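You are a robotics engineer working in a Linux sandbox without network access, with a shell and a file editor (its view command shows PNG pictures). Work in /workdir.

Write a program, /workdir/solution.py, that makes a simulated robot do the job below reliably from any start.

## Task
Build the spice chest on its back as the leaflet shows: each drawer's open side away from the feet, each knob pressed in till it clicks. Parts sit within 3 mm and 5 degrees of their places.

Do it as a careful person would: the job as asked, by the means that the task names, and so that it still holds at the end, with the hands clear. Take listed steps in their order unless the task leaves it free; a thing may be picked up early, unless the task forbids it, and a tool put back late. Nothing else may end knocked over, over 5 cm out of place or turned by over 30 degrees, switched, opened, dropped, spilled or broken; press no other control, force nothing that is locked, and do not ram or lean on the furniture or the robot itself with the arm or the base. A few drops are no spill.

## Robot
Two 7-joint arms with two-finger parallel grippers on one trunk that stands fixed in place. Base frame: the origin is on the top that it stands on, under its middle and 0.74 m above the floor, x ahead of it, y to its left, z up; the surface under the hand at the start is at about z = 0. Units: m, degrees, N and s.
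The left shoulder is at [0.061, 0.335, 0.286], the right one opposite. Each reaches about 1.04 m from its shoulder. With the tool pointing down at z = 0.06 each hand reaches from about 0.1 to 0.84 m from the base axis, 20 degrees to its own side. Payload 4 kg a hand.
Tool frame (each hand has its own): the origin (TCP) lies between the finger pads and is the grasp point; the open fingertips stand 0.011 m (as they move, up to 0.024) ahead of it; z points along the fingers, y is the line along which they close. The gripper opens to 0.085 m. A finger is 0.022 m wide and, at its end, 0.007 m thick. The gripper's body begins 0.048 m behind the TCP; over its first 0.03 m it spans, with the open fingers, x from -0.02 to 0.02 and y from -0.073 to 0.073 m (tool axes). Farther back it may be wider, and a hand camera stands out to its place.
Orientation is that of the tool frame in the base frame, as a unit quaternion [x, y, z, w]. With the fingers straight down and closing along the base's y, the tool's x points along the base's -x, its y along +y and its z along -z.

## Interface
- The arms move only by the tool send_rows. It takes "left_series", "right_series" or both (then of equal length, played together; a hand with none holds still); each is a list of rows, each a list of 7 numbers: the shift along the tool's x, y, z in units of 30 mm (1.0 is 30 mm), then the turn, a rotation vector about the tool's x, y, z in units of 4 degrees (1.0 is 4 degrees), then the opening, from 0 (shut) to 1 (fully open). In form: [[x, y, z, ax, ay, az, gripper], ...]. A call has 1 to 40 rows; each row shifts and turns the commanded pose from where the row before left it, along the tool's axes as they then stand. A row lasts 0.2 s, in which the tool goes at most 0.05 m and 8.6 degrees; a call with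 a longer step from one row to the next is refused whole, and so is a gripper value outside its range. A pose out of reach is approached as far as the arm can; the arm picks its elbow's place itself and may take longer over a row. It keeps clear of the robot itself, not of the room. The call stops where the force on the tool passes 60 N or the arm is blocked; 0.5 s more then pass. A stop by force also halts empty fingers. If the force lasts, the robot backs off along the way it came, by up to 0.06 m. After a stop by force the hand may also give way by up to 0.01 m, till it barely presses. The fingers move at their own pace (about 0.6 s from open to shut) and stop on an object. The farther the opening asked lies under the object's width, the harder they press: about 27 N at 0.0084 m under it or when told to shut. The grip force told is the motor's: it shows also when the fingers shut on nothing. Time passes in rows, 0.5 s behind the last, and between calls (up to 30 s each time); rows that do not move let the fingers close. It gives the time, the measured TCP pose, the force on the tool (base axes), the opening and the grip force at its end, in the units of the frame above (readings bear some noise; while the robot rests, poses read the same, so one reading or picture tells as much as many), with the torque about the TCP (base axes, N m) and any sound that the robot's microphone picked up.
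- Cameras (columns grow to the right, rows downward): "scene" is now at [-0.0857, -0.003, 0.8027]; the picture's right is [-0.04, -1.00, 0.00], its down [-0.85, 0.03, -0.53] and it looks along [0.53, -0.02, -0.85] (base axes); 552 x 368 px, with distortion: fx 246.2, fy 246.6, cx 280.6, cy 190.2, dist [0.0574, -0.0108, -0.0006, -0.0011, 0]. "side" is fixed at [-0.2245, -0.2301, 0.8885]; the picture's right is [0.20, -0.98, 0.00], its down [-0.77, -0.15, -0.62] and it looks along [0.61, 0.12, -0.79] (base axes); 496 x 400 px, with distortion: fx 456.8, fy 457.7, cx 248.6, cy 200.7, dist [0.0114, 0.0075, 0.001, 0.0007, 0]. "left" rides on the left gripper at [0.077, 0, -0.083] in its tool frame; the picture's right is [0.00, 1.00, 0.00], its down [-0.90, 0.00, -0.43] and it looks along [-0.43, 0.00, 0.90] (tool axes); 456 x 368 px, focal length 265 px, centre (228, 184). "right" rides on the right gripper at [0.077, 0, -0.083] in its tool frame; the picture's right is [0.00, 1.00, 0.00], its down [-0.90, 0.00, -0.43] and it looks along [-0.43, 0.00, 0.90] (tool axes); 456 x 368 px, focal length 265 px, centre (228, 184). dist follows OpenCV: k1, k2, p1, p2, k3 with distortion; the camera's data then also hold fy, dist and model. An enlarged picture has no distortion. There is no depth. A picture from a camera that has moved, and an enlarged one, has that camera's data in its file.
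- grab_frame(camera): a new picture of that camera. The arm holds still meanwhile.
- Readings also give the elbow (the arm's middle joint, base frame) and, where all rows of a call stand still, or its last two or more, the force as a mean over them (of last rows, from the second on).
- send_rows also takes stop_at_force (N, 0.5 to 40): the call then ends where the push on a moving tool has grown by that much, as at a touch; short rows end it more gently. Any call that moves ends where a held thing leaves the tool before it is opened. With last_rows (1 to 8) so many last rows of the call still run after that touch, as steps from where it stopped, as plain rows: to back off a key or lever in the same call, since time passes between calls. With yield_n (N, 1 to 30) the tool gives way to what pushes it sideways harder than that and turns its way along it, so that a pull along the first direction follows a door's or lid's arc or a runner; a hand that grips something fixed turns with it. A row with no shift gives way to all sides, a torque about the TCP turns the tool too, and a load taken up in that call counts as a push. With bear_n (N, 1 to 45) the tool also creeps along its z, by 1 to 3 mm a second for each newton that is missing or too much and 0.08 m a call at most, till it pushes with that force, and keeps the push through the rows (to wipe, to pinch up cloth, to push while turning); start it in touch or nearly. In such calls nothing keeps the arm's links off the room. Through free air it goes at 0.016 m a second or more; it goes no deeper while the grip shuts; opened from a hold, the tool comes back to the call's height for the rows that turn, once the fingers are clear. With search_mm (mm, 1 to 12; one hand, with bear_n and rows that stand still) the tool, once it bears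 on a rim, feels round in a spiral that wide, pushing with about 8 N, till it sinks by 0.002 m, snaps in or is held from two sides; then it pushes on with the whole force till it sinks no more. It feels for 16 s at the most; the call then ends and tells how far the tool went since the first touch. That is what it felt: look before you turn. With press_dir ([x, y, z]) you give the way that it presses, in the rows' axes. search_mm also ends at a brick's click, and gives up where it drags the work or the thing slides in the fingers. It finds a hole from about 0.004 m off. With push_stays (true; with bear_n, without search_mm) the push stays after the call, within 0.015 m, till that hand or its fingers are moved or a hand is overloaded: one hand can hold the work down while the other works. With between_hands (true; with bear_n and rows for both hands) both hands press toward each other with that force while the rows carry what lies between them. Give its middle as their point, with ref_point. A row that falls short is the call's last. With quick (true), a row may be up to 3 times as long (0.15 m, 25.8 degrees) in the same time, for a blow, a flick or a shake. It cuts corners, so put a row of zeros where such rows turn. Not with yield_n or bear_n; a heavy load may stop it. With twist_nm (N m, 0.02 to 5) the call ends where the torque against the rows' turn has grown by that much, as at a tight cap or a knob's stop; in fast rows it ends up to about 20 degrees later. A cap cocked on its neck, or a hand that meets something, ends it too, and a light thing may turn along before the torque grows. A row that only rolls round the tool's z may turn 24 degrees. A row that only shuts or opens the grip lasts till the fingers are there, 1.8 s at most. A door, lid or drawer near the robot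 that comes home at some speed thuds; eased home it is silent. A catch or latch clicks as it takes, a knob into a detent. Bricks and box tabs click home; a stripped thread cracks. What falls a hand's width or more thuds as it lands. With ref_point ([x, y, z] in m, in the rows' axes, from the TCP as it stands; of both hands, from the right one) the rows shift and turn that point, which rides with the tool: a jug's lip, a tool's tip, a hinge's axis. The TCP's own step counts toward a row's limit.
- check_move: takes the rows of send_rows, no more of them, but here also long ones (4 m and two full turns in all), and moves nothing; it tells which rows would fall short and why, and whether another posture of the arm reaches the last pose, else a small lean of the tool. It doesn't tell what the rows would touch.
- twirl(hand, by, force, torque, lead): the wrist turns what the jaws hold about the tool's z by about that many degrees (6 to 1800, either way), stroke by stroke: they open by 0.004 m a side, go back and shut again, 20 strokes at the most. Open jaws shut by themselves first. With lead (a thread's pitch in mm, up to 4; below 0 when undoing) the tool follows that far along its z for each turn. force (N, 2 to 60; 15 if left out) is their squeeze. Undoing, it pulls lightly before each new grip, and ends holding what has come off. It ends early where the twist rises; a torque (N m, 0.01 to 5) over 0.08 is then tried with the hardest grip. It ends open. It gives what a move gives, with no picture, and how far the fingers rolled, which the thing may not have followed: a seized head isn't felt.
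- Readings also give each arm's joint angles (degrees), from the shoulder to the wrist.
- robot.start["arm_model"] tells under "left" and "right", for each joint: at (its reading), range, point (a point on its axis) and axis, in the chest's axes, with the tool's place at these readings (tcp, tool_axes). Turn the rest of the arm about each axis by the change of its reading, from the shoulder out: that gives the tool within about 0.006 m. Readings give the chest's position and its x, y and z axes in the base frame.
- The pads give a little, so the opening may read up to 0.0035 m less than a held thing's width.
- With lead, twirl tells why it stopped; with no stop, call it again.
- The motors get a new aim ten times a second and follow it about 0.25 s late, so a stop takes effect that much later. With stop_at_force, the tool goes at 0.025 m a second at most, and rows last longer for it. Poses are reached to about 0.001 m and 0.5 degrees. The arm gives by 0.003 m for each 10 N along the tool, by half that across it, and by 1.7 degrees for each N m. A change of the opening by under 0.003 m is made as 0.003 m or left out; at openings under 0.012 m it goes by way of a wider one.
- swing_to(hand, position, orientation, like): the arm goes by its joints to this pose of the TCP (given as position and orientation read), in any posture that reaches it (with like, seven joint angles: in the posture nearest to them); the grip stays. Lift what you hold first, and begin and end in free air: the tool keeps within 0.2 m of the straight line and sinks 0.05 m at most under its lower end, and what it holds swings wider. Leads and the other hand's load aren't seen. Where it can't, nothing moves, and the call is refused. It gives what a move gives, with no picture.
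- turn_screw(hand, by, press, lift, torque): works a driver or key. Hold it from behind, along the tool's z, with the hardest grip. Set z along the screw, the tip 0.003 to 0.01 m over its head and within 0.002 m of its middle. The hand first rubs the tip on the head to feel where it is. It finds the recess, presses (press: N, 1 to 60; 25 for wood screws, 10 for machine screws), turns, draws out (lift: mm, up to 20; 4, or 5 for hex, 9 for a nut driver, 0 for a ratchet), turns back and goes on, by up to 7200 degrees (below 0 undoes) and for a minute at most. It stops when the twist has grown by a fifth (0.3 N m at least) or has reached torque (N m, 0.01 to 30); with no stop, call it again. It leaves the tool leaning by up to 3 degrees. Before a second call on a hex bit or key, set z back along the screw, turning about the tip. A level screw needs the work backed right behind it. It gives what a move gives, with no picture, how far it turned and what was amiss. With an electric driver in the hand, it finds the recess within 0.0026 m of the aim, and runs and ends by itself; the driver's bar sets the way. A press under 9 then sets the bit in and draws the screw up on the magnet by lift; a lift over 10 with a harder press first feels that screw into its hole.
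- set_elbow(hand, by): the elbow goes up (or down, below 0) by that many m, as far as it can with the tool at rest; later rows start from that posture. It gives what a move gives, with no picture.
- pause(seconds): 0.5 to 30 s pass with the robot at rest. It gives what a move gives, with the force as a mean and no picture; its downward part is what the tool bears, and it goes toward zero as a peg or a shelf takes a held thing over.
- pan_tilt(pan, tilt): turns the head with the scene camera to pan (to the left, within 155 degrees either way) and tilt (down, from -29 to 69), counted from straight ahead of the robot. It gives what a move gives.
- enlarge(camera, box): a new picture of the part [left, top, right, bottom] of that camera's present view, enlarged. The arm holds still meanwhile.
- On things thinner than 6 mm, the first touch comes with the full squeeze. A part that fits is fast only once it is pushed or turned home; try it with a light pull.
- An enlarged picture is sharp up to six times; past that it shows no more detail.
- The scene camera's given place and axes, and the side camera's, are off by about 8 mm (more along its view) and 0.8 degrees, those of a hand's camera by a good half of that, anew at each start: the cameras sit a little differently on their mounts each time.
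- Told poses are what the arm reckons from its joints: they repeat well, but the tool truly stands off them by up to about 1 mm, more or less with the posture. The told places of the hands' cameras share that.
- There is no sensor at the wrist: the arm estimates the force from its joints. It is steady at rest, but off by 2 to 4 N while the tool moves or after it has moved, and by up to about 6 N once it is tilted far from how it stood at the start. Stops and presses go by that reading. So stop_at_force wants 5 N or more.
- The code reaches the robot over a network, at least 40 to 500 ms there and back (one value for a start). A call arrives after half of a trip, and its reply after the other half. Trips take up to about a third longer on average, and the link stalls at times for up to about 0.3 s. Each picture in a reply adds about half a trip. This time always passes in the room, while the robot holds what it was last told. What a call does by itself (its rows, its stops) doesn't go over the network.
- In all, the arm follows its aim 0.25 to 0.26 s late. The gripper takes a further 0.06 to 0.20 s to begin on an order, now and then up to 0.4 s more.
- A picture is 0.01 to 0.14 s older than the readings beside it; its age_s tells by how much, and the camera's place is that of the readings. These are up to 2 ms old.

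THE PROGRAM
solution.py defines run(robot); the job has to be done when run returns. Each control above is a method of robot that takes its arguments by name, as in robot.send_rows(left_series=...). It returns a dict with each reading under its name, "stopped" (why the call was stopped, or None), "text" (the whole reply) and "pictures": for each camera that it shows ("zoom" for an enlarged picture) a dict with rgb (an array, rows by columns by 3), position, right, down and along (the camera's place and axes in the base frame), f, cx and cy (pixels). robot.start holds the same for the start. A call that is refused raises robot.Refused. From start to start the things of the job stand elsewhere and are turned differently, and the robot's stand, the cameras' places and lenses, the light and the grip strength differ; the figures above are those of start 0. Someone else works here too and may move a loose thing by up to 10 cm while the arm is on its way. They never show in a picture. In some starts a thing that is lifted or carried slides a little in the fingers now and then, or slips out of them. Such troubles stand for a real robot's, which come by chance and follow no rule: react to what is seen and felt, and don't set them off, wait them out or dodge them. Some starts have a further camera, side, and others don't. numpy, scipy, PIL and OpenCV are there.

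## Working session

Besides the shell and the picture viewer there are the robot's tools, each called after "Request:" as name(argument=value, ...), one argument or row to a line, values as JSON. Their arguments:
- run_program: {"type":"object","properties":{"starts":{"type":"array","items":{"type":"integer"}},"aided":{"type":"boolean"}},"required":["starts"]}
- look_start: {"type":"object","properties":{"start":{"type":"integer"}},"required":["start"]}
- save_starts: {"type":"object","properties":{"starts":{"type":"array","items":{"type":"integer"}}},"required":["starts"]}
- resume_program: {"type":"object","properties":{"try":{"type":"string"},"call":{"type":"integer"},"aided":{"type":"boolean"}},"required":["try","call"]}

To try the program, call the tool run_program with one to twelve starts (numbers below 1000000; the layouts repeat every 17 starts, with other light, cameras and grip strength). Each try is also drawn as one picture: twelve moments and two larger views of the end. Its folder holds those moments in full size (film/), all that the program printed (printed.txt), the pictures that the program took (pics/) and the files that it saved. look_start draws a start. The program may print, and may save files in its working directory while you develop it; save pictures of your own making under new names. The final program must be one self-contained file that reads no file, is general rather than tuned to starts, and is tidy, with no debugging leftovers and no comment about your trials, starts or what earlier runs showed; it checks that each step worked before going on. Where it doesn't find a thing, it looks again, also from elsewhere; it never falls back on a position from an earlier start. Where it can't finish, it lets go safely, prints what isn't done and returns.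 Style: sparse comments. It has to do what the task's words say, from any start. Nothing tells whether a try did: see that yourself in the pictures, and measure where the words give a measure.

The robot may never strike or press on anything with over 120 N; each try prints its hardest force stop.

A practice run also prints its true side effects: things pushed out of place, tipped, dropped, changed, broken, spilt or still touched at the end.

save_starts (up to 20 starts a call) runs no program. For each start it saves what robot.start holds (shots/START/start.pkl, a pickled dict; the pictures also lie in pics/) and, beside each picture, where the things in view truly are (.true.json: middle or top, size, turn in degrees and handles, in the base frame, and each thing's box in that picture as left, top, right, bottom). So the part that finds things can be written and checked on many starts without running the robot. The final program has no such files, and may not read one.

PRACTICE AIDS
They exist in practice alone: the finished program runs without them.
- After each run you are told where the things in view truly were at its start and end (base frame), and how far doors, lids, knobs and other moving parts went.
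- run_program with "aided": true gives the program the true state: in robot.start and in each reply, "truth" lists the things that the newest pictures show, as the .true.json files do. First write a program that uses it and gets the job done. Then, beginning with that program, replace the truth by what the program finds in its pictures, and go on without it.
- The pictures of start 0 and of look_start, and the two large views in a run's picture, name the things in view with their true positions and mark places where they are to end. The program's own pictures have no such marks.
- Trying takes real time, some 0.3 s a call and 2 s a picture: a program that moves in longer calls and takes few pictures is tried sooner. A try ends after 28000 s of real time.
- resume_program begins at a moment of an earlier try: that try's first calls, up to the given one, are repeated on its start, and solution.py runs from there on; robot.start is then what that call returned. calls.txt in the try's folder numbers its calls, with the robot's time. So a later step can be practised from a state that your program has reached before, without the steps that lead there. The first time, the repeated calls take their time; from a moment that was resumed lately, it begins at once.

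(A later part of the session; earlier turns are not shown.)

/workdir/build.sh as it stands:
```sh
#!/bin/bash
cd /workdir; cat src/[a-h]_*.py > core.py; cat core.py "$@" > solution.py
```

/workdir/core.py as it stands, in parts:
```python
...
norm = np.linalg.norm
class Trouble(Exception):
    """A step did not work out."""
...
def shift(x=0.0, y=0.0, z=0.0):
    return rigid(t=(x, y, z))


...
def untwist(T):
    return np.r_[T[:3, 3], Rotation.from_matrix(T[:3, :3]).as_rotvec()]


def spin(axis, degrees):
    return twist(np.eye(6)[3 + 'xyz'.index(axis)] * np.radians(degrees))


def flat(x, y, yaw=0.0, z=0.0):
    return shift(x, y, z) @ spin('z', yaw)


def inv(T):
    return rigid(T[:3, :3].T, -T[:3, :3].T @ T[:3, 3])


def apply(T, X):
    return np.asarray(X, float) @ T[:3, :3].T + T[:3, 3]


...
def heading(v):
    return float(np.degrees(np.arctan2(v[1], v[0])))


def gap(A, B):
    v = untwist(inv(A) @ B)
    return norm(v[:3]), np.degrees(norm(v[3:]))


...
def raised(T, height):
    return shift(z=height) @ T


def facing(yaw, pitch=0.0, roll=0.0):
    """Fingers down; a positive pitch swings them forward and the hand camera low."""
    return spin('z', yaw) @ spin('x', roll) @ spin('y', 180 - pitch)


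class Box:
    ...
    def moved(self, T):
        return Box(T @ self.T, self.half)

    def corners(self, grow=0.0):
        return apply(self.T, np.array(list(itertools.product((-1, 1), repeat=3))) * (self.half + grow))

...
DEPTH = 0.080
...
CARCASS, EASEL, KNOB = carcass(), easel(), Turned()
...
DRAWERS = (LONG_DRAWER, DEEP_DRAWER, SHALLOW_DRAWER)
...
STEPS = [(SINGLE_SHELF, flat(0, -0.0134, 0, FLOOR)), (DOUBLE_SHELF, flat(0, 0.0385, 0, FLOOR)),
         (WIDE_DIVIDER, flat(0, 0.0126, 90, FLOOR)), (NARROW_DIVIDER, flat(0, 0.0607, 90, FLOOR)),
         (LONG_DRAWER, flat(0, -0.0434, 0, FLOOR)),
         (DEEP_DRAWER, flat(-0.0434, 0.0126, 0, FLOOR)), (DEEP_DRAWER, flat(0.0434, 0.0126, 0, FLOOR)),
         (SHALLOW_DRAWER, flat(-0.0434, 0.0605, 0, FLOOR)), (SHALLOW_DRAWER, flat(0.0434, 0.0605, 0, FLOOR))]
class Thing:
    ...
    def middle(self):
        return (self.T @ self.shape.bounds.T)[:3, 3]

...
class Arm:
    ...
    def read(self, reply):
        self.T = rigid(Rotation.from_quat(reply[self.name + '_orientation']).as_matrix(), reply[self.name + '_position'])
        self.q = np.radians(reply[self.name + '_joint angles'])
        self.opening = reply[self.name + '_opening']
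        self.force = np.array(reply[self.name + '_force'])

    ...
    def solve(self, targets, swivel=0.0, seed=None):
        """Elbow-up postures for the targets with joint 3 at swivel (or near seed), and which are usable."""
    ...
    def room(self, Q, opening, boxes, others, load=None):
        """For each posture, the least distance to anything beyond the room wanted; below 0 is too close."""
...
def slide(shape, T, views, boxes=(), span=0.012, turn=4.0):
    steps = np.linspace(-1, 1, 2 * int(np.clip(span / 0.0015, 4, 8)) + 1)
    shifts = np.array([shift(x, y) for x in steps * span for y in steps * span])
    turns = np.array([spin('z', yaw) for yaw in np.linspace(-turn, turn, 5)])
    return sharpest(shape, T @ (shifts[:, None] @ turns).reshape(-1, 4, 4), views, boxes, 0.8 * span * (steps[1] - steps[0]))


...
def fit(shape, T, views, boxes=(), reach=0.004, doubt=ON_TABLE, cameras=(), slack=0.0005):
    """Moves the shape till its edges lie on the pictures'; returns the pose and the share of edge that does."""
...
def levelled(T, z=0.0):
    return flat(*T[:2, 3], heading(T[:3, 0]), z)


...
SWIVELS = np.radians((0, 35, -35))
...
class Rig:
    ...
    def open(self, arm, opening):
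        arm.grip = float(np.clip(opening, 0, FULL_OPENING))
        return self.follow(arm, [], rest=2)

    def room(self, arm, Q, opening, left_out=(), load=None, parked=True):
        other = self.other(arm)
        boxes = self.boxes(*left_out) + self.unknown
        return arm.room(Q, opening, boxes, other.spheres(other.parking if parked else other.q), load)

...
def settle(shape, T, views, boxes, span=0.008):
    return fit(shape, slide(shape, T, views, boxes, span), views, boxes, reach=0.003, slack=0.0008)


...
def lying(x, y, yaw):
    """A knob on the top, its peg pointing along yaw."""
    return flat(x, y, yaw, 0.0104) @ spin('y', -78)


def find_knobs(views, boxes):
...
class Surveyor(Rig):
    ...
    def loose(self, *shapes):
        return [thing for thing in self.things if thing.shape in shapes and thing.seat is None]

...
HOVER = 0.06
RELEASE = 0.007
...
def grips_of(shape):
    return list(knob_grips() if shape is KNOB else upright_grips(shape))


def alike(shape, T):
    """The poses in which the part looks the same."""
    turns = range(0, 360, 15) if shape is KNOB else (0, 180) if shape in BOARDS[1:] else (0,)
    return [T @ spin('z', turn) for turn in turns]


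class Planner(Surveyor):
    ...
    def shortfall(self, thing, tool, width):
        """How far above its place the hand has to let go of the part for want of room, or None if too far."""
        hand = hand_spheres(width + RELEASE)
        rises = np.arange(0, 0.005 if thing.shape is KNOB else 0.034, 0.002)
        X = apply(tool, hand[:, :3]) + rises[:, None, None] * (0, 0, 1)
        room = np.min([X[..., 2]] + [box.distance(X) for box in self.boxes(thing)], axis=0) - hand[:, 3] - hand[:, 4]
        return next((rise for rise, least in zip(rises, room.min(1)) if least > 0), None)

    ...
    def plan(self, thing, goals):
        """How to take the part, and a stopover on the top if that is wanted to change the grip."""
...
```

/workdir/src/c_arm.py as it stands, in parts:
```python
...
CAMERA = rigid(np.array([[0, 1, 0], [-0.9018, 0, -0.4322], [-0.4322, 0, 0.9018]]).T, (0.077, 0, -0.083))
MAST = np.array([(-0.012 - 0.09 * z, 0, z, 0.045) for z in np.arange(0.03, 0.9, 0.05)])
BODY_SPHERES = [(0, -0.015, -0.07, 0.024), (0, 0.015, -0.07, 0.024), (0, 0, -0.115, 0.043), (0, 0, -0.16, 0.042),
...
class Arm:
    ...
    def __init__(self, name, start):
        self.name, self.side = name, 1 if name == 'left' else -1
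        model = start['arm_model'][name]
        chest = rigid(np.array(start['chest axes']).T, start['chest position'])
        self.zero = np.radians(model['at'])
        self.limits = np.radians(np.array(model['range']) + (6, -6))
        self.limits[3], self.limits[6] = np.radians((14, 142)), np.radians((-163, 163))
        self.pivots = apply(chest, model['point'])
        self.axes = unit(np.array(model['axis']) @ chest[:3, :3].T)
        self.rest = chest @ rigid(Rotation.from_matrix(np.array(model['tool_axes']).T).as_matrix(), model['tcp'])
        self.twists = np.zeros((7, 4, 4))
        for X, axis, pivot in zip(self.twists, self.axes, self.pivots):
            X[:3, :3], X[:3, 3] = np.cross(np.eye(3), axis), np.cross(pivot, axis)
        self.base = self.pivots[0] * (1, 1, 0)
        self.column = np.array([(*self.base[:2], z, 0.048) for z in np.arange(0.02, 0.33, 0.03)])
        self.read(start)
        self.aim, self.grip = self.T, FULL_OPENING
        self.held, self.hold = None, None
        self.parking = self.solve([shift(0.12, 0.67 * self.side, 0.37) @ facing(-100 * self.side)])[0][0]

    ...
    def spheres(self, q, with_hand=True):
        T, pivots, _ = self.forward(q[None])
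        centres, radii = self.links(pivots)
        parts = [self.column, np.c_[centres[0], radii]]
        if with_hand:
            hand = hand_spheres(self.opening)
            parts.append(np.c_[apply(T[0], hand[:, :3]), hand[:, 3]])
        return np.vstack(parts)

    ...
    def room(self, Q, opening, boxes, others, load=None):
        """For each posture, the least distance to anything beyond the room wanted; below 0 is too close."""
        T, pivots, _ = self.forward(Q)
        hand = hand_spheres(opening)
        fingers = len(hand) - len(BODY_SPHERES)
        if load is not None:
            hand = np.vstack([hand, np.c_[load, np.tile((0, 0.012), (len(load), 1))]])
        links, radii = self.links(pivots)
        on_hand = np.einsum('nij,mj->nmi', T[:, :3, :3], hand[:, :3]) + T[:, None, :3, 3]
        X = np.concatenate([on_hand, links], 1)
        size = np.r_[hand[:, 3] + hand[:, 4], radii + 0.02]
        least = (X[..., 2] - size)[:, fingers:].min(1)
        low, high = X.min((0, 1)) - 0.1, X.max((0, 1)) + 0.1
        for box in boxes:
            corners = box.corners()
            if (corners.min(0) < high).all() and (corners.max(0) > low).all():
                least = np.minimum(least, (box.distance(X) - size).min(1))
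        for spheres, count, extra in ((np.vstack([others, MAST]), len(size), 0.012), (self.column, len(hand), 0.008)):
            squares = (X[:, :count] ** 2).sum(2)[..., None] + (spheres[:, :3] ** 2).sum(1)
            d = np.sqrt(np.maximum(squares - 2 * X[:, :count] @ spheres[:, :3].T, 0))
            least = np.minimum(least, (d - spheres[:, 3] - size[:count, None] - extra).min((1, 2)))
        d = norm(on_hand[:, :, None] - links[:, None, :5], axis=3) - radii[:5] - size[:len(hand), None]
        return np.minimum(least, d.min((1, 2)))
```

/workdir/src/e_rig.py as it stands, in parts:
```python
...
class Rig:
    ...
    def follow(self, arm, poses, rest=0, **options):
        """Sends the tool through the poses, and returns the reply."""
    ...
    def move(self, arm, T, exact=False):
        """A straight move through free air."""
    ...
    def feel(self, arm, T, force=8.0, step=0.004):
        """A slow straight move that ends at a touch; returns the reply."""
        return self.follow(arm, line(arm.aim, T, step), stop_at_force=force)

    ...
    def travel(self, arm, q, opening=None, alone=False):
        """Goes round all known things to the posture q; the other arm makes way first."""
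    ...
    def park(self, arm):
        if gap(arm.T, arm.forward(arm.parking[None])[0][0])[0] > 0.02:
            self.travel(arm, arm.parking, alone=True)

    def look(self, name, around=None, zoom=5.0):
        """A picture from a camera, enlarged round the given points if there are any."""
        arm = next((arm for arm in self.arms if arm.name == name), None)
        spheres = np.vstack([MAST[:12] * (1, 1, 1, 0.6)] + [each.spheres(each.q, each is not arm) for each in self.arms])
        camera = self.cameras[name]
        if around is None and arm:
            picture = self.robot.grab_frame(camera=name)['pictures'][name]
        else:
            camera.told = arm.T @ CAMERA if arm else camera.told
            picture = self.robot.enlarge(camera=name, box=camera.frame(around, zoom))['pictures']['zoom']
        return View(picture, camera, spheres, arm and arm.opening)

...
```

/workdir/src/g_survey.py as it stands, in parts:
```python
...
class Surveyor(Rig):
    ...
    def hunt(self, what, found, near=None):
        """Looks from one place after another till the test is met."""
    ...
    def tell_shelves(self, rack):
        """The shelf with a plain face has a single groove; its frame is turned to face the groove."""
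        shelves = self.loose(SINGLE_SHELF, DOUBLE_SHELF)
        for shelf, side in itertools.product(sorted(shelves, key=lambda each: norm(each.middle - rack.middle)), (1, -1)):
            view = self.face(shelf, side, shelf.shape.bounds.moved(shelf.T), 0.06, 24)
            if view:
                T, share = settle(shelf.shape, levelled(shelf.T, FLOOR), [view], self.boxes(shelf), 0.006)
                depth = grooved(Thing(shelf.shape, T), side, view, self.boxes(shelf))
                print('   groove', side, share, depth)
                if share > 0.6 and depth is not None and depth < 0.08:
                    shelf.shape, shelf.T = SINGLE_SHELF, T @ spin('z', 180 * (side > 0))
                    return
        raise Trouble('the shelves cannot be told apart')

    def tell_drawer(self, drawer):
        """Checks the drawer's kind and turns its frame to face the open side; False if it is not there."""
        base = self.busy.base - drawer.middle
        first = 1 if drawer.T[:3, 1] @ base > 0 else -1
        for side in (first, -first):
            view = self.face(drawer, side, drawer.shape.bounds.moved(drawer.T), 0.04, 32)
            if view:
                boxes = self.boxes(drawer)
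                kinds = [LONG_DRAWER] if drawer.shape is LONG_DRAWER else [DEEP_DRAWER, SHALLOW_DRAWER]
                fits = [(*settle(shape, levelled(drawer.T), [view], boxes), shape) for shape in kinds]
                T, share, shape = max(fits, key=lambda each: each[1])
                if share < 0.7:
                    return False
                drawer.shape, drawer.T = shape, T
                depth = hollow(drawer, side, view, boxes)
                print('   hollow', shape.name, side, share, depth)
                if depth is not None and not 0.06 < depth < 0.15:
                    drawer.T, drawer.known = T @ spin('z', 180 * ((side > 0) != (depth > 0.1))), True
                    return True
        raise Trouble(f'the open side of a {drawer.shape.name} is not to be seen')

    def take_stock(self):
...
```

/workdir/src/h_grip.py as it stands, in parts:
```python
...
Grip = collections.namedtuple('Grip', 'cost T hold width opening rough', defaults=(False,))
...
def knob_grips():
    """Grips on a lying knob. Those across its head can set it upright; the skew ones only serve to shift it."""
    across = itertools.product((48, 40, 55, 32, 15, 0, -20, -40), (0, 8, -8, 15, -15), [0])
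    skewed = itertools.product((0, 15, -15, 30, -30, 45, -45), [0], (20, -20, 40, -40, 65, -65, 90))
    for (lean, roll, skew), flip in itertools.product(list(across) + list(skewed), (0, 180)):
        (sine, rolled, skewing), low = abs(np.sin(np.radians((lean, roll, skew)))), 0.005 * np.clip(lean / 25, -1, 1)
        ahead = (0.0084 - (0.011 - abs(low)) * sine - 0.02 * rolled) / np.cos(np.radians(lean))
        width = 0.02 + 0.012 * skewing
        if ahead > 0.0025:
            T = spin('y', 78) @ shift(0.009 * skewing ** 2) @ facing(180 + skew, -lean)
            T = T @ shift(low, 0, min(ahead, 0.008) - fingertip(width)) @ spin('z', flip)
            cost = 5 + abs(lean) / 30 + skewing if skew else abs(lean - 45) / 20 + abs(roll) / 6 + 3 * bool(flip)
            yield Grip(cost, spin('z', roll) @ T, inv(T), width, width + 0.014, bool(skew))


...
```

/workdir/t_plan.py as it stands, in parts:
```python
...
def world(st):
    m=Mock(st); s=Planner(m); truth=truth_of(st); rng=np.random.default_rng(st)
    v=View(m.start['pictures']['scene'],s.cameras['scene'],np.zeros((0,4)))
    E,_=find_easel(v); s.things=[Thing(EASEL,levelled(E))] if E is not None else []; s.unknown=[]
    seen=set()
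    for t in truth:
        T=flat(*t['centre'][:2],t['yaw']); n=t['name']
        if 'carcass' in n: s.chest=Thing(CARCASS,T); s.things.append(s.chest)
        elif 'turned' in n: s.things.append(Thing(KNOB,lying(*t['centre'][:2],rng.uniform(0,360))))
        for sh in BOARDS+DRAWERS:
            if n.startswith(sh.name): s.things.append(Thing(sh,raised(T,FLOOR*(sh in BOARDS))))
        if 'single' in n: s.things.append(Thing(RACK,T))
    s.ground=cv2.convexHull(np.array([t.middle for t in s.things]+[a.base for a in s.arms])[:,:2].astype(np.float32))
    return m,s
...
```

View /tmp/m.png

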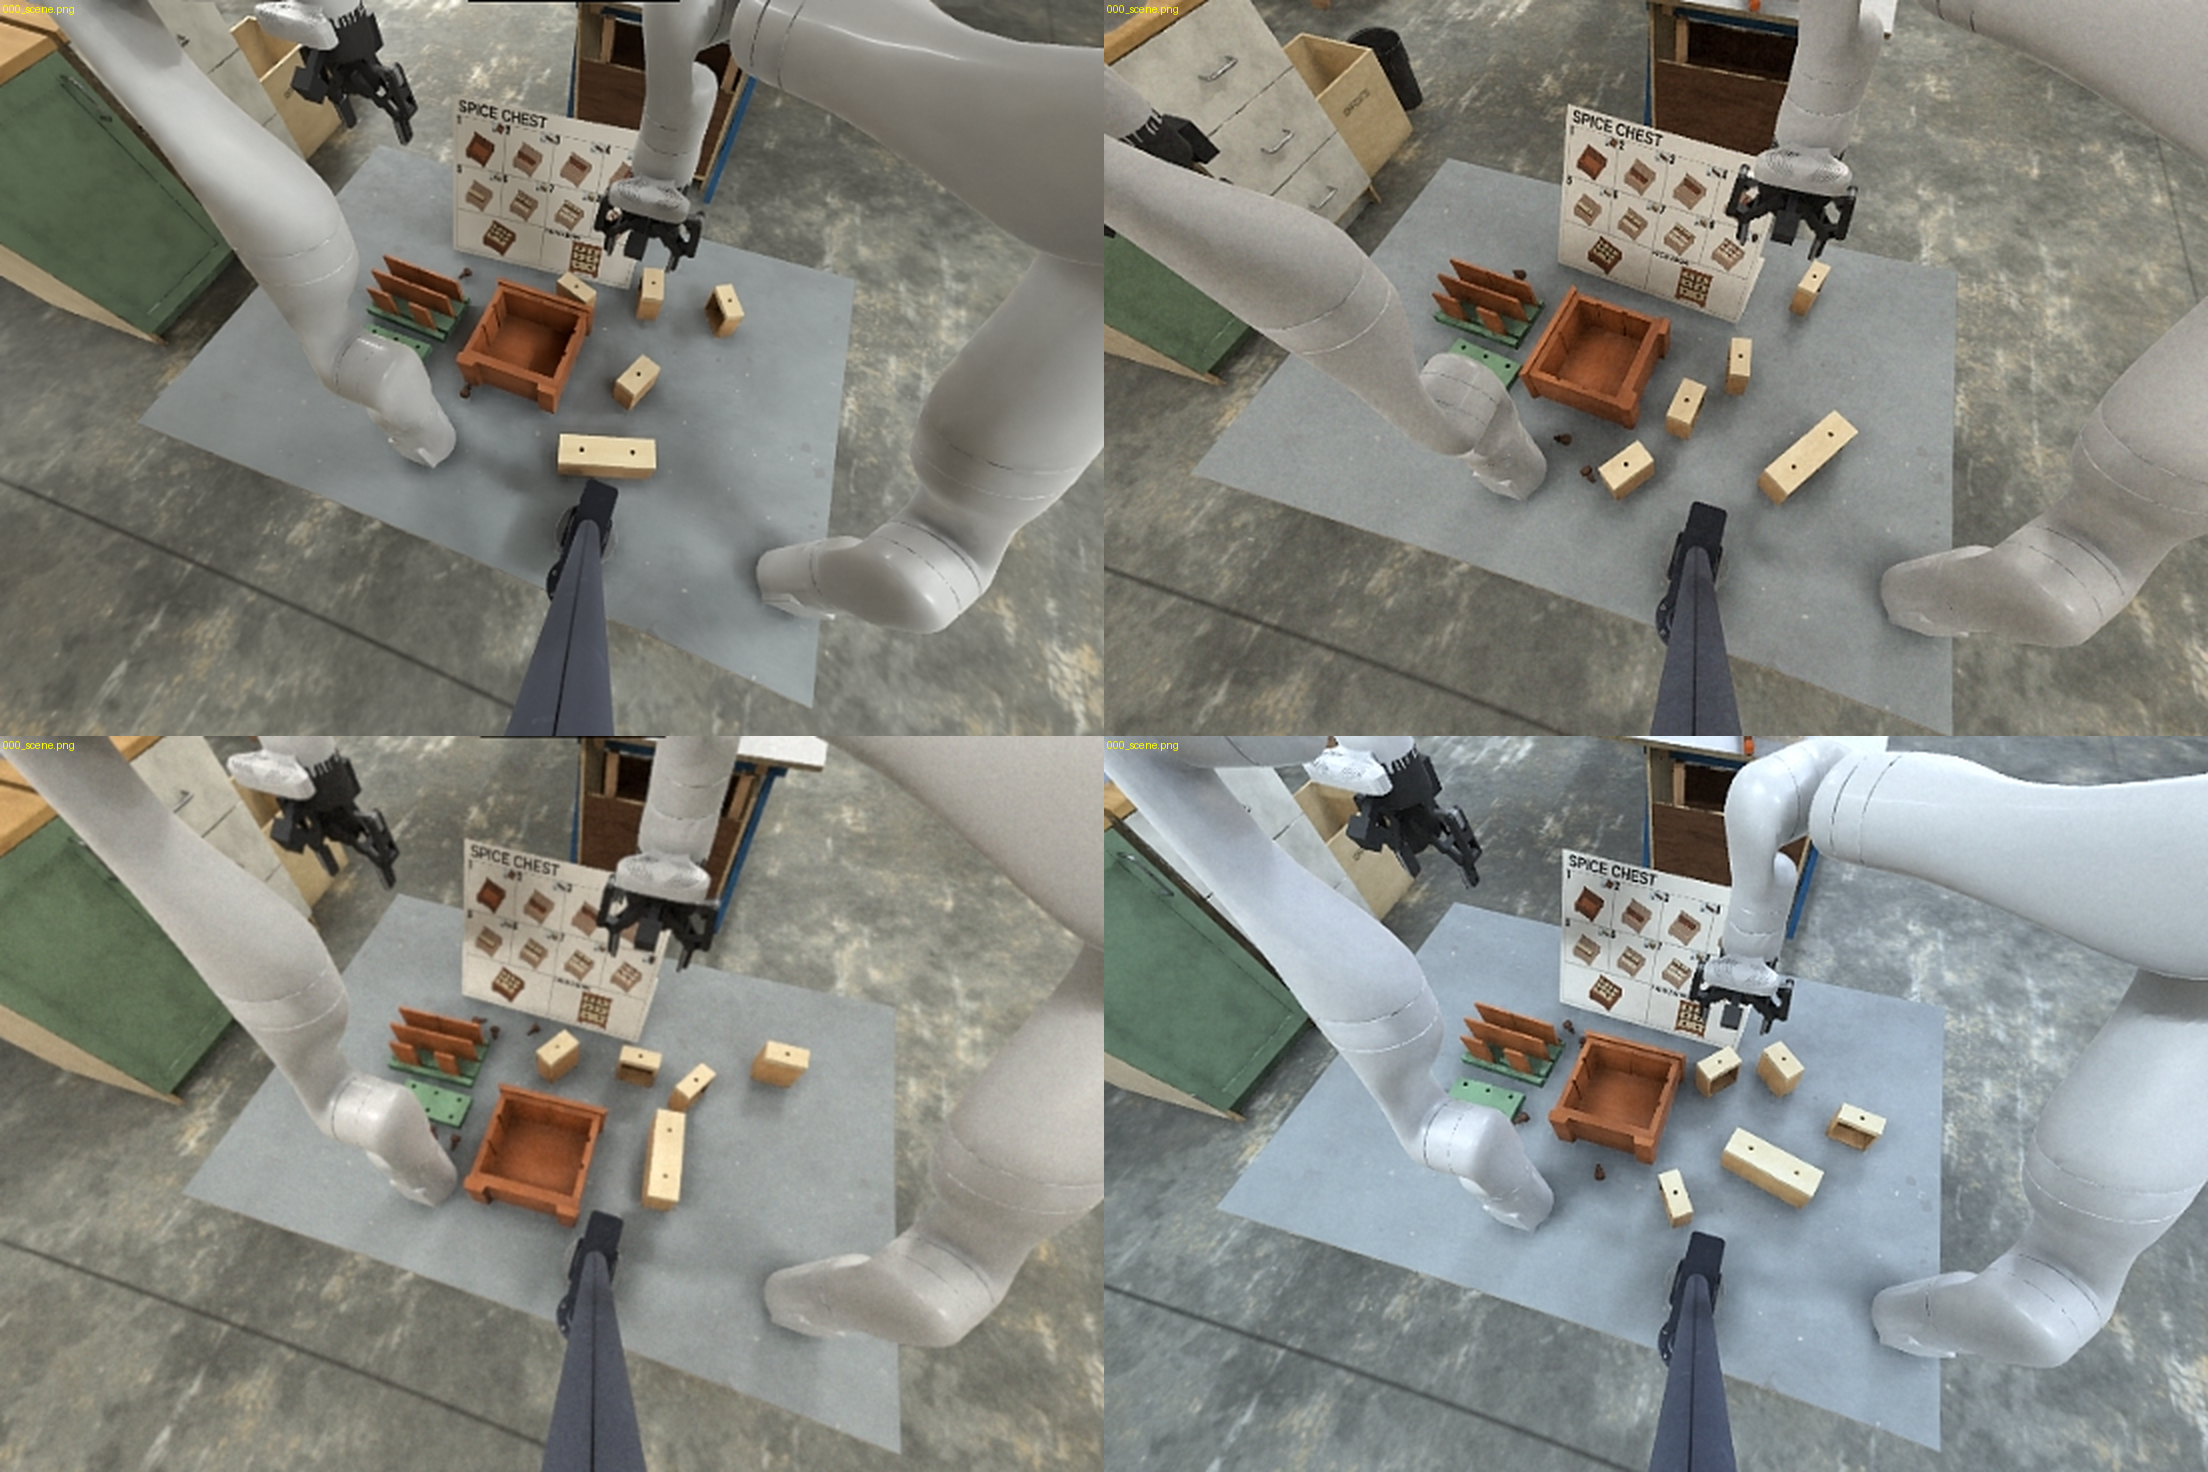

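```bash
cd /workdir && python - <<'E'
p='t_plan.py'; s=open(p).read()
s=s.replace("s.things.append(Thing(KNOB,lying(*t['centre'][:2],rng.uniform(0,360))))","s.things.append(Thing(KNOB,shift(*apply(spin('z',t['yaw']+51),(-0.009,0,0)))@lying(*t['centre'][:2],t['yaw']+51)))")
open(p,'w').write(s)
p='src/h_grip.py'; s=open(p).read()
s=s.replace("skewed = itertools.product((0, 15, -15, 30, -30, 45, -45), [0], (20, -20, 40, -40, 65, -65, 90))","skewed = itertools.product((0, 15, -15, 30, -30, 45, -45), (0, 14, -14), (20, -20, 40, -40, 65, -65, 90))")
s=s.replace("""            T = spin('y', 78) @ shift(0.009 * skewing ** 2) @ facing(180 + skew, -lean)
""","""            T = spin('y', 78) @ shift(0.009 * skewing ** 2) @ facing(180 + skew, -lean, roll * bool(skew))
""").replace("yield Grip(cost, spin('z', roll) @ T,","yield Grip(cost, spin('z', 0 if skew else roll) @ T,").replace("cost = 5 + abs(lean) / 30 + skewing if skew else abs(lean - 45) / 20 + abs(roll) / 6 + 3 * bool(flip)","cost = abs(roll) / 6 + (5 + abs(lean) / 30 + skewing if skew else abs(lean - 45) / 20 + 3 * bool(flip))")
open(p,'w').write(s)
E
./build.sh; export OPENBLAS_NUM_THREADS=1; (python t_plan.py 0 1 2 3 4 5 6 7 8 > /tmp/a & python t_plan.py 9 10 11 12 13 14 15 16 > /tmp/b; wait); cat /tmp/a /tmp/b | sed 's/si:.*sh:[lr][0-9.*]* kn/kn/'
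```

```text
0 kn:r2.2 kn:l1.5 kn:l0.7 kn:l4.2* kn:r1.5 kn:l3.6 8 s
1 kn:r2.0 kn:r2.2 kn:r0.1 kn:r2.2* kn:r1.5 kn:r0.2 9 s
2 kn:l0.1 kn:r2.2 kn:l2.2 kn:r0.1 kn:l4.2* kn:l0.7 11 s
3 kn:l0.1 kn:l0.1 kn:l2.0 kn:r0.5 kn:l1.5 kn:r8.0* 10 s
4 kn:l0.1 kn:l0.7 kn:FAIL[0.18 0.31] kn:l0.1 kn:l0.1 kn:l0.1 9 s
5 kn:l0.2 kn:l4.8 kn:l0.2 kn:r0.1 kn:l0.2 kn:l0.1 8 s
6 kn:r0.2 kn:r1.5 kn:l7.4* kn:l0.2 kn:r1.5 kn:l0.1 12 s
7 kn:r0.2 kn:r2.2 kn:r1.5 kn:l0.1 kn:r0.2 kn:r2.2 8 s
8 kn:r0.7 kn:l0.1 kn:r0.1 kn:l0.1 kn:l4.8 kn:l5.9* 10 s
9 kn:l0.2 kn:l0.7 kn:l0.7 kn:r0.1 kn:r2.2 kn:r2.2 8 s
10 kn:l0.1 kn:l0.7 kn:r3.2* kn:l0.7 kn:l0.1 kn:FAIL[0.13 0.28] 12 s
11 kn:l0.2 kn:l1.5 kn:l0.1 kn:l2.8 kn:l0.7 kn:l2.0 8 s
12 kn:l0.1 kn:l0.1 kn:r3.6 kn:r1.5 kn:l0.1 kn:l0.7 9 s
13 kn:l2.2 kn:r6.6 kn:l0.1 kn:r2.8 kn:l2.0 kn:l0.1 9 s
14 kn:l6.6* kn:r2.2 kn:l2.2 kn:l0.7 kn:l0.1 kn:l2.0 10 s
15 kn:l0.7 kn:r2.2 kn:r0.2 kn:l0.1 kn:r2.2* 11 s
16 kn:l0.1 kn:r2.0 kn:l0.7 kn:l6.1* kn:r2.8 kn:l0.7 12 s
```

```bash
cd /workdir && cat > /tmp/r.py <<'E'
import sys; sys.path.insert(0,'/workdir')
from t_plan import *
np.set_printoptions(suppress=True,linewidth=170,precision=3)
for st,xy in ((4,(.176,.312)),(10,(.133,.281))):
    m,s=world(st)
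    for shape,seat in STEPS:
        th=s.loose(shape)[0]; th.seat=seat; th.T=s.chest.T@seat
    th=min(s.loose(KNOB),key=lambda k:norm(k.middle[:2]-xy)); print(st,heading(-th.T[:3,2]))
    G=grips_of(KNOB); res=[]
    for arm in s.arms:
      for sw in SWIVELS:
        for g in G:
            T=th.T@g.T; P=[T@shift(z=-.06),T@shift(z=-.03),T,raised(T,.05),raised(T,.125)]
            Q,ok=arm.solve(P,sw)
            if ok.all():
                r=s.room(arm,Q,g.opening); 
                res.append((r[2],r.min(),arm.name,round(np.degrees(sw)),g.rough,g.cost,T[:3,2].round(2),T[:3,0].round(2),r*1000))
    res.sort(key=lambda r:-r[0])
    for r in res[:6]: print(*r[2:])
    res.sort(key=lambda r:-r[1]); print()
    for r in res[:4]: print(*r[2:])
E
python /tmp/r.py
```

```text
4 6.000000000000001
right 0 False 4.75 [-0.02  0.25 -0.97] [ 1.    0.05 -0.01] [ 4.828 -0.823 -6.161 -6.712 -6.739]
right -35 False 4.75 [-0.02  0.25 -0.97] [ 1.    0.05 -0.01] [ 4.828 -0.823 -6.162 -6.712 -6.739]
right -35 False 3.583333333333333 [-0.01  0.14 -0.99] [ 1.    0.08 -0.  ] [ -9.277 -11.839 -14.269 -14.817 -14.892]
right 0 False 3.583333333333333 [-0.01  0.14 -0.99] [ 1.    0.08 -0.  ] [ -9.277 -11.84  -14.271 -14.817 -14.892]
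right 0 True 5.64278760968654 [-0.  0. -1.] [ 0.83 -0.56 -0.  ] [-15.15  -14.873 -15.341 -15.741 -15.463]
right -35 True 5.64278760968654 [-0.  0. -1.] [ 0.83 -0.56 -0.  ] [-15.164 -14.886 -15.353 -15.742 -15.464]

right -35 False 4.75 [-0.02  0.25 -0.97] [ 1.    0.05 -0.01] [ 4.828 -0.823 -6.162 -6.712 -6.739]
right 0 False 4.75 [-0.02  0.25 -0.97] [ 1.    0.05 -0.01] [ 4.828 -0.823 -6.161 -6.712 -6.739]
right -35 False 3.583333333333333 [-0.01  0.14 -0.99] [ 1.    0.08 -0.  ] [ -9.277 -11.839 -14.269 -14.817 -14.892]
right 0 False 3.583333333333333 [-0.01  0.14 -0.99] [ 1.    0.08 -0.  ] [ -9.277 -11.84  -14.271 -14.817 -14.892]
10 143.0
right 0 True 7.976120943019874 [-0.01  0.24 -0.97] [1.   0.05 0.  ] [ 3.41   0.317 -2.216 -2.499 -1.603]
right -35 True 7.976120943019874 [-0.01  0.24 -0.97] [1.   0.05 0.  ] [ 3.41   0.316 -2.224 -2.499 -1.603]
left -35 True 7.40630778703665 [ 0.15  0.69 -0.71] [-0.15 -0.69 -0.71] [-4.257 -0.414 -2.948  1.111  0.33 ]
left 0 True 7.40630778703665 [ 0.15  0.69 -0.71] [-0.15 -0.69 -0.71] [-4.249 -0.415 -2.984  1.111  0.33 ]
right -35 True 7.40630778703665 [ 0.15  0.69 -0.71] [-0.15 -0.69 -0.71] [-4.361 -0.415 -3.772 -2.889 -3.67 ]
right -35 True 7.40630778703665 [ 0.15  0.69 -0.71] [0.15 0.69 0.71] [-4.475 -0.415 -3.772 -2.889 -3.67 ]

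right 0 True 7.976120943019874 [-0.01  0.24 -0.97] [1.   0.05 0.  ] [ 3.41   0.317 -2.216 -2.499 -1.603]
right -35 True 7.976120943019874 [-0.01  0.24 -0.97] [1.   0.05 0.  ] [ 3.41   0.316 -2.224 -2.499 -1.603]
left 0 True 7.40630778703665 [ 0.15  0.69 -0.71] [-0.15 -0.69 -0.71] [-4.249 -0.415 -2.984  1.111  0.33 ]
left -35 True 7.40630778703665 [ 0.15  0.69 -0.71] [-0.15 -0.69 -0.71] [-4.257 -0.414 -2.948  1.111  0.33 ]
```

```bash
cd /workdir && python - <<'E'
p='src/c_arm.py'; s=open(p).read()
s=s.replace("self.column = np.array([(*self.base[:2], z, 0.048) for z","self.column = np.array([(*self.base[:2], z, 0.051) for z")
s=s.replace("parts = [self.column, np.c_[centres[0], radii]]","parts = [self.column, np.c_[centres[0], radii + 0.008]]")
s=s.replace("parts.append(np.c_[apply(T[0], hand[:, :3]), hand[:, 3]])","parts.append(np.c_[apply(T[0], hand[:, :3]), hand[:, 3] + 0.008])")
s=s.replace("for spheres, count, extra in ((np.vstack([others, MAST]), len(size), 0.012), (self.column, len(hand), 0.008)):","for spheres, count in ((np.vstack([others, MAST]), len(size)), (self.column, len(hand))):")
s=s.replace("size[:count, None] - extra)","size[:count, None])")
s=s.replace("MAST = np.array([(-0.012 - 0.09 * z, 0, z, 0.045)","MAST = np.array([(-0.012 - 0.09 * z, 0, z, 0.057)")
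open(p,'w').write(s)
p='src/e_rig.py'; s=open(p).read()
s=s.replace("MAST[:12] * (1, 1, 1, 0.6)","MAST[:12] * (1, 1, 1, 0.48)")
open(p,'w').write(s)
p='build.sh'; s=open(p).read(); print(s)
open(p,'w').write(s.replace('[a-h]','[a-i]'))
E
cat > src/i_build.py <<'E'


# ---------------------------------------------------------------- building

class Builder(Planner):
    def held_boxes(self, arm):
        return [] if arm.held is None else [box.moved(arm.T @ arm.hold) for box in arm.held.shape.boxes]

    def gauge_chest(self, arm, view):
        """Measures the carcass as this hand's camera sees it; what is in it goes along."""
        boxes = self.boxes(self.chest) + self.held_boxes(arm)
        T = slide(CARCASS, levelled(self.chest.T), [view], boxes, 0.006, 2)
        T, share = fit(CARCASS, T, [view], boxes, 0.002, (0.01, 0.01, 0.0005, 0.001, 0.001, 0.2))
        self.log('chest', share, T)
        if share < 0.55:
            raise Trouble('the carcass is not where it was')
        self.chest.T = T
        for thing in self.things:
            if thing.seat is not None:
                thing.T = T @ thing.seat

    def gauge_hold(self, arm, view):
        """Measures how the part sits in the fingers."""
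        shape = arm.held.shape
        if shape is KNOB:
            doubt = (0.0015, 0.0005, 0.0015, 0.01, 0.05, 0.001)
        else:
            doubt = (0.003, 0.003, 0.003, 0.004, 0.03, 0.015)
        T, share = fit(shape, view.tool @ arm.hold, [view], (), 0.002, doubt, slack=0.0004)
        self.log('hold', share, untwist(inv(view.tool @ arm.hold) @ T) * (1000, 1000, 1000, 57, 57, 57))
        arm.hold = inv(view.tool) @ T

    def sight(self, arm, thing):
        """Measures the part from where the hand hovers; False if it is not there."""
        boxes = self.boxes(thing)
        view = self.look(arm.name, thing.shape.bounds.moved(thing.T).corners(0.02))
        if thing.shape is KNOB:
            knobs = [knob for knob in find_knobs([view], boxes) if norm(knob.middle - thing.middle) < 0.02]
            T, share = (knobs[0].T, 1.0) if knobs else (thing.T, 0.0)
        else:
            T, share = settle(thing.shape, levelled(thing.T, thing.T[2, 3]), [view], boxes, 0.006)
        self.log('sight', share, untwist(inv(thing.T) @ T) * (1000, 1000, 1000, 57, 57, 57))
        if share > 0.6:
            thing.T = T
        return share > 0.6

    def pick(self, arm, thing, grip, q):
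        """Takes the part; False if it turned out to stand otherwise than planned for."""
        self.travel(arm, q, grip.opening)
        self.follow(arm, [], rest=1)
        planned = thing.T
        if not self.sight(arm, thing):
            self.things.remove(thing)
            return False
        distance, angle = gap(planned, thing.T)
        if distance > 0.005 or angle > 8:
            return False
        T = thing.T @ grip.T
        self.move(arm, T @ shift(z=-0.035), exact=True)
        reply = self.feel(arm, T)
        if reply['stopped'] and gap(arm.T, T)[0] > 0.002:
            self.move(arm, T @ shift(z=-HOVER))
            raise Trouble(f'the fingers met something on the way to a {thing.shape.name}')
        self.open(arm, 0)
        self.log('grip', arm.opening, grip.width, untwist(inv(T) @ arm.T) * (1000, 1000, 1000, 57, 57, 57))
        arm.held, arm.hold = thing, grip.hold
        self.move(arm, raised(T, 0.03))
        return True

    def let_go(self, arm, T):
        """Opens the fingers a little and leaves the part at T."""
        thing, arm.held = arm.held, None
        thing.T = T
        self.open(arm, arm.opening + RELEASE + 0.002)

    def land(self, arm, goals):
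        """Brings the held part above the best of the goals, and returns that."""
        landings = self.landings(arm, arm.held, arm.hold, arm.opening, goals)
        if not landings:
            raise Trouble(f'the {arm.name} hand cannot bring the {arm.held.shape.name} to its place')
        self.travel(arm, landings[0][2])
        return landings[0][1]

    def set_down(self, arm, goal):
        self.land(arm, [goal])
        T = goal @ inv(arm.hold)
        self.move(arm, raised(T, 0.015))
        self.feel(arm, T, 6)
        arm.held.relaid = True
        self.let_go(arm, goal)
        self.move(arm, raised(arm.T, 0.05))

    def insert(self, arm, seat):
        thing = arm.held
        seat = inv(self.chest.T) @ self.land(arm, alike(thing.shape, self.chest.T @ seat))
        self.follow(arm, [], rest=1)
        view = self.look(arm.name)
        self.gauge_hold(arm, self.look(arm.name, KNOB.bounds.moved(arm.T @ arm.hold).corners(0.006)) if thing.shape is KNOB else view)
        self.gauge_chest(arm, view)
        T = self.chest.T @ seat @ inv(arm.hold)
        if thing.shape is KNOB:
            self.move(arm, raised(T, 0.013), exact=True)
            self.log('above', arm, seat)
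            reply = self.feel(arm, raised(T, -0.004), 25, 0.002)
        else:
            rise = self.shortfall(thing, T, arm.opening)
            self.move(arm, raised(T, DEPTH + 0.005), exact=True)
            self.log('above', arm, seat)
            reply = self.feel(arm, raised(T, rise or -0.002), 12)
            self.log('rise', rise)
        self.log('down', reply['text'], (arm.T[:3, 3] - T[:3, 3]) * 1000, arm.force)
        self.let_go(arm, self.chest.T @ seat)
        thing.seat = seat
        self.move(arm, raised(arm.T, 0.06))
        self.log('done', arm, seat)

    def install(self, shape, seat):
        for _ in range(12):
            if not self.loose(shape):
                self.hunt(f'a {shape.name}', lambda: self.loose(shape))
            thing = min(self.loose(shape), key=lambda each: (not each.relaid, norm(each.middle - self.chest.middle)))
            if shape in DRAWERS and not thing.known:
                if not self.tell_drawer(thing):
                    self.things.remove(thing)
                continue
            (arm, grip, q), stopover = self.plan(thing, alike(shape, self.chest.T @ seat))
            self.log('plan', shape.name, arm.name, grip.cost, stopover is not None)
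            if self.pick(arm, thing, grip, q):
                if stopover is None:
                    return self.insert(arm, seat)
                self.set_down(arm, stopover)
        raise Trouble(f'a {shape.name} is not in its place')

    def build(self):
        self.take_stock()
        for shape, seat in STEPS:
            self.install(shape, seat)
        for shape, seat in STEPS:
            for x in shape.holes:
                self.install(KNOB, seat @ shift(x, 0, DEPTH + 0.016))
        for arm in self.arms:
            self.park(arm)
E
cat > tail_dev.py <<'E'


import io, pickle, sys, traceback
np.set_printoptions(suppress=True, linewidth=200, precision=2)
class Spy:
    def __init__(s, robot):
        s._r = robot; s.start = robot.start; s.Refused = robot.Refused; s.n = 0; s.last = robot.start; s.truth = []
    def __getattr__(s, name):
        def f(**a):
            s.n += 1
            try: reply = getattr(s._r, name)(**a)
            except s.Refused as e:
                note('REFUSED', name, str(e)[:200]); raise
            s.last = reply
            if reply.get('stopped') or 'hear' in reply['text'].lower() or 'sound' in reply['text'].lower(): note('  call', s.n, name, brief(reply['text']))
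            return reply
        return f
LOG = open('log.txt', 'w')
def note(*a): print(*a, file=LOG, flush=True)
def brief(text): return ' '.join(l for l in text.split('\n') if not l.startswith(('left_', 'right_', 'chest', 'head', 'clock')))[:400]
class Dev(Builder):
    views = []
    def look(s, *a, **k):
        v = super().look(*a, **k); s.views.append((s.robot.n, v)); return v
    def log(s, what, *a):
        if what in ('above', 'done'):
            if 'truth' not in s.robot.start: return
            arm, seat = a
            tr = s.robot.grab_frame(camera=arm.name)['truth']; tr = tr['things'] if isinstance(tr, dict) else tr
            ch = [t for t in tr if 'carcass' in t['name']]
            if not ch: return
            C = flat(*ch[0]['centre'][:2], ch[0]['yaw']); P = C @ seat
            tr = [t for t in tr if 'carcass' not in t['name']]
            t = max(tr, key=lambda t: t['centre'][2] - 5 * norm(np.array(t['centre'][:2]) - P[:2, 3]))
            a = (t['name'], apply(inv(P), t['centre']) * 1000, (t['yaw'] - heading(P[:3, 0]) + 90) % 180 - 90, t.get('tilt'))
        if what == 'chest': a = (a[0], a[1][:3, 3] * 1000, heading(a[1][:3, 0]))
        if what == 'down': a = a[1:]
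        note(f'[{s.robot.n} {s.robot.last["clock"]:.0f}s]', what, *[round(float(x), 4) if isinstance(x, (float, np.floating)) else x for x in a])
def run(robot):
    b = Dev(Spy(robot))
    try:
        b.build()
    except Exception:
        traceback.print_exc(file=LOG); print(traceback.format_exc()[-300:])
    note('calibration', [(untwist(c.mount) * (1000, 1000, 1000, 57, 57, 57)).round(2) for c in b.cameras.values()])
    out = {'views': [(t, {k: (cv2.imencode('.png', np.ascontiguousarray(x))[1] if k in ('rgb', 'open') else x) for k, x in v.__dict__.items() if k not in ('image', 'camera', 'fingers')}, v.camera.name, [(b_.T, b_.half) for b_ in v.fingers]) for t, v in b.views]}
    out['cameras'] = {n: c.__dict__ for n, c in b.cameras.items()}
    out['things'] = [(t.shape.name, t.T, t.seat) for t in b.things]
    pickle.dump(out, open('views.pkl', 'wb'))
    print('clock', b.robot.last['clock'], 'calls', b.robot.n, 'pictures', len(b.views))
E
sed -i "s/print('   groove'/self.log('groove'/; s/print('   hollow'/self.log('hollow'/" src/g_survey.py
./build.sh tail_dev.py; export OPENBLAS_NUM_THREADS=1; python t_plan.py 4 10
```

```text
#!/bin/bash
cd /workdir; cat src/[a-h]_*.py > core.py; cat core.py "$@" > solution.py

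4 si:l0.0 do:l0.0 wi:l0.0 na:l0.0 lo:r0.0 de:r0.0 de:r0.0 sh:r0.0 sh:r0.0 kn:l0.1 kn:l0.7 kn:FAIL[0.18 0.31] kn:l0.1 kn:l0.1 kn:l0.1 9 s
10 si:l0.0 do:l0.0 wi:l0.0 na:l0.0 lo:l0.0 de:r0.0 de:r0.0 sh:r0.0 sh:l0.0 kn:l0.1 kn:l0.7 kn:r3.2* kn:l0.7 kn:l0.1 kn:FAIL[0.13 0.28] 11 s
```

Request:
run_program(
  starts=[7,2],
  aided=true,
)

```text
start 7: the program crashed; ended at 154 s after 57 calls; force stops 0; side effects: none; picture: runs/009_start7/film.png
truly, at the start (base frame, m): spice chest carcass middle [0.314, -0.033, 0.047], turned -96.0 degrees; single groove shelf middle [0.343, 0.199, 0.046], turned -80.0 degrees; double groove shelf middle [0.384, 0.207, 0.046], turned -80.0 degrees; wide divider middle [0.293, 0.237, 0.046], turned -80.0 degrees; narrow divider middle [0.309, 0.148, 0.046], turned -80.0 degrees; long drawer box middle [0.511, -0.359, 0.04], turned 116.0 degrees; deep drawer box middle [0.2, -0.193, 0.04], turned 14.0 degrees; deep drawer box middle [0.365, -0.196, 0.04], turned 11.0 degrees; shallow drawer box middle [0.39, -0.315, 0.04], turned -95.0 degrees; shallow drawer box middle [0.322, -0.405, 0.04], turned 98.0 degrees; turned walnut knob middle [0.133, 0.302, 0.008], turned 130.0 degrees; turned walnut knob middle [0.479, 0.132, 0.008], turned -10.0 degrees; turned walnut knob middle [0.104, 0.015, 0.008], turned 158.0 degrees; turned walnut knob middle [0.446, 0.163, 0.008], turned -177.0 degrees; turned walnut knob middle [0.149, 0.228, 0.008], turned 68.0 degrees; turned walnut knob middle [0.106, 0.193, 0.008], turned -154.0 degrees
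truly, at the end (base frame, m): spice chest carcass middle [0.314, -0.033, 0.047], turned -96.0 degrees; single groove shelf middle [0.343, 0.199, 0.046], turned -80.0 degrees; double groove shelf middle [0.384, 0.207, 0.046], turned -80.0 degrees; wide divider middle [0.293, 0.237, 0.046], turned -80.0 degrees; narrow divider middle [0.309, 0.148, 0.046], turned -80.0 degrees; long drawer box middle [0.511, -0.359, 0.04], turned 116.0 degrees; deep drawer box middle [0.2, -0.193, 0.04], turned 14.0 degrees; deep drawer box middle [0.365, -0.196, 0.04], turned 11.0 degrees; shallow drawer box middle [0.39, -0.315, 0.04], turned -95.0 degrees; shallow drawer box middle [0.322, -0.405, 0.04], turned 98.0 degrees; turned walnut knob middle [0.133, 0.302, 0.008], turned 130.0 degrees; turned walnut knob middle [0.479, 0.132, 0.008], turned -10.0 degrees; turned walnut knob middle [0.104, 0.015, 0.008], turned 158.0 degrees; turned walnut knob middle [0.446, 0.163, 0.008], turned -177.0 degrees; turned walnut knob middle [0.149, 0.228, 0.008], turned 68.0 degrees; turned walnut knob middle [0.106, 0.193, 0.008], turned -154.0 degrees
e, depth)
    ~~~~~~~~^^^^^^^^^^^^^^^^^^^^^^^^^^^^^^
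  File "solution.py", line 1544, in log
    note(f'[{s.robot.n} {s.robot.last["clock"]:.0f}s]', what, *[round(float(x), 4) if isinstance(x, (float, np.floating)) else x for x in a])
                         ~~~~~~~~~~~~^^^^^^^^^
KeyError: 'clock'

Traceback (most recent call last):
  File "solution.py", line 1556, in run
    print('clock', b.robot.last['clock'], 'calls', b.robot.n, 'pictures', len(b.views))
                   ~~~~~~~~~~~~^^^^^^^^^
KeyError: 'clock'

start 2: the program crashed; ended at 159 s after 55 calls; force stops 0; side effects: none; picture: runs/009_start2/film.png
truly, at the start (base frame, m): spice chest carcass middle [0.207, 0.16, 0.047], turned 7.0 degrees; single groove shelf middle [0.435, 0.497, 0.046], turned -82.0 degrees; double groove shelf middle [0.477, 0.502, 0.046], turned -82.0 degrees; wide divider middle [0.387, 0.536, 0.046], turned -82.0 degrees; narrow divider middle [0.399, 0.447, 0.046], turned -82.0 degrees; long drawer box middle [0.175, -0.058, 0.04], turned -104.0 degrees; deep drawer box middle [0.41, 0.113, 0.04], turned 93.0 degrees; deep drawer box middle [0.288, -0.04, 0.04], turned -69.0 degrees; shallow drawer box middle [0.438, -0.05, 0.04], turned 11.0 degrees; shallow drawer box middle [0.375, -0.21, 0.04], turned -78.0 degrees; turned walnut knob middle [0.157, 0.543, 0.008], turned 94.0 degrees; turned walnut knob middle [0.239, 0.361, 0.008], turned -5.0 degrees; turned walnut knob middle [0.385, 0.303, 0.008], turned -56.0 degrees; turned walnut knob middle [0.105, 0.511, 0.008], turned 74.0 degrees; turned walnut knob middle [0.122, 0.423, 0.008], turned -37.0 degrees; turned walnut knob middle [0.377, 0.357, 0.008], turned 131.0 degrees
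truly, at the end (base frame, m): spice chest carcass middle [0.207, 0.16, 0.047], turned 7.0 degrees; single groove shelf middle [0.435, 0.497, 0.046], turned -82.0 degrees; double groove shelf middle [0.477, 0.502, 0.046], turned -82.0 degrees; wide divider middle [0.387, 0.536, 0.046], turned -82.0 degrees; narrow divider middle [0.399, 0.447, 0.046], turned -82.0 degrees; long drawer box middle [0.175, -0.058, 0.04], turned -104.0 degrees; deep drawer box middle [0.41, 0.113, 0.04], turned 93.0 degrees; deep drawer box middle [0.288, -0.04, 0.04], turned -69.0 degrees; shallow drawer box middle [0.438, -0.05, 0.04], turned 11.0 degrees; shallow drawer box middle [0.375, -0.21, 0.04], turned -78.0 degrees; turned walnut knob middle [0.157, 0.543, 0.008], turned 94.0 degrees; turned walnut knob middle [0.239, 0.361, 0.008], turned -5.0 degrees; turned walnut knob middle [0.385, 0.303, 0.008], turned -56.0 degrees; turned walnut knob middle [0.105, 0.511, 0.008], turned 74.0 degrees; turned walnut knob middle [0.122, 0.423, 0.008], turned -37.0 degrees; turned walnut knob middle [0.377, 0.357, 0.008], turned 131.0 degrees
e, depth)
    ~~~~~~~~^^^^^^^^^^^^^^^^^^^^^^^^^^^^^^
  File "solution.py", line 1544, in log
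    note(f'[{s.robot.n} {s.robot.last["clock"]:.0f}s]', what, *[round(float(x), 4) if isinstance(x, (float, np.floating)) else x for x in a])
                         ~~~~~~~~~~~~^^^^^^^^^
KeyError: 'clock'

Traceback (most recent call last):
  File "solution.py", line 1556, in run
    print('clock', b.robot.last['clock'], 'calls', b.robot.n, 'pictures', len(b.views))
                   ~~~~~~~~~~~~^^^^^^^^^
KeyError: 'clock'
```

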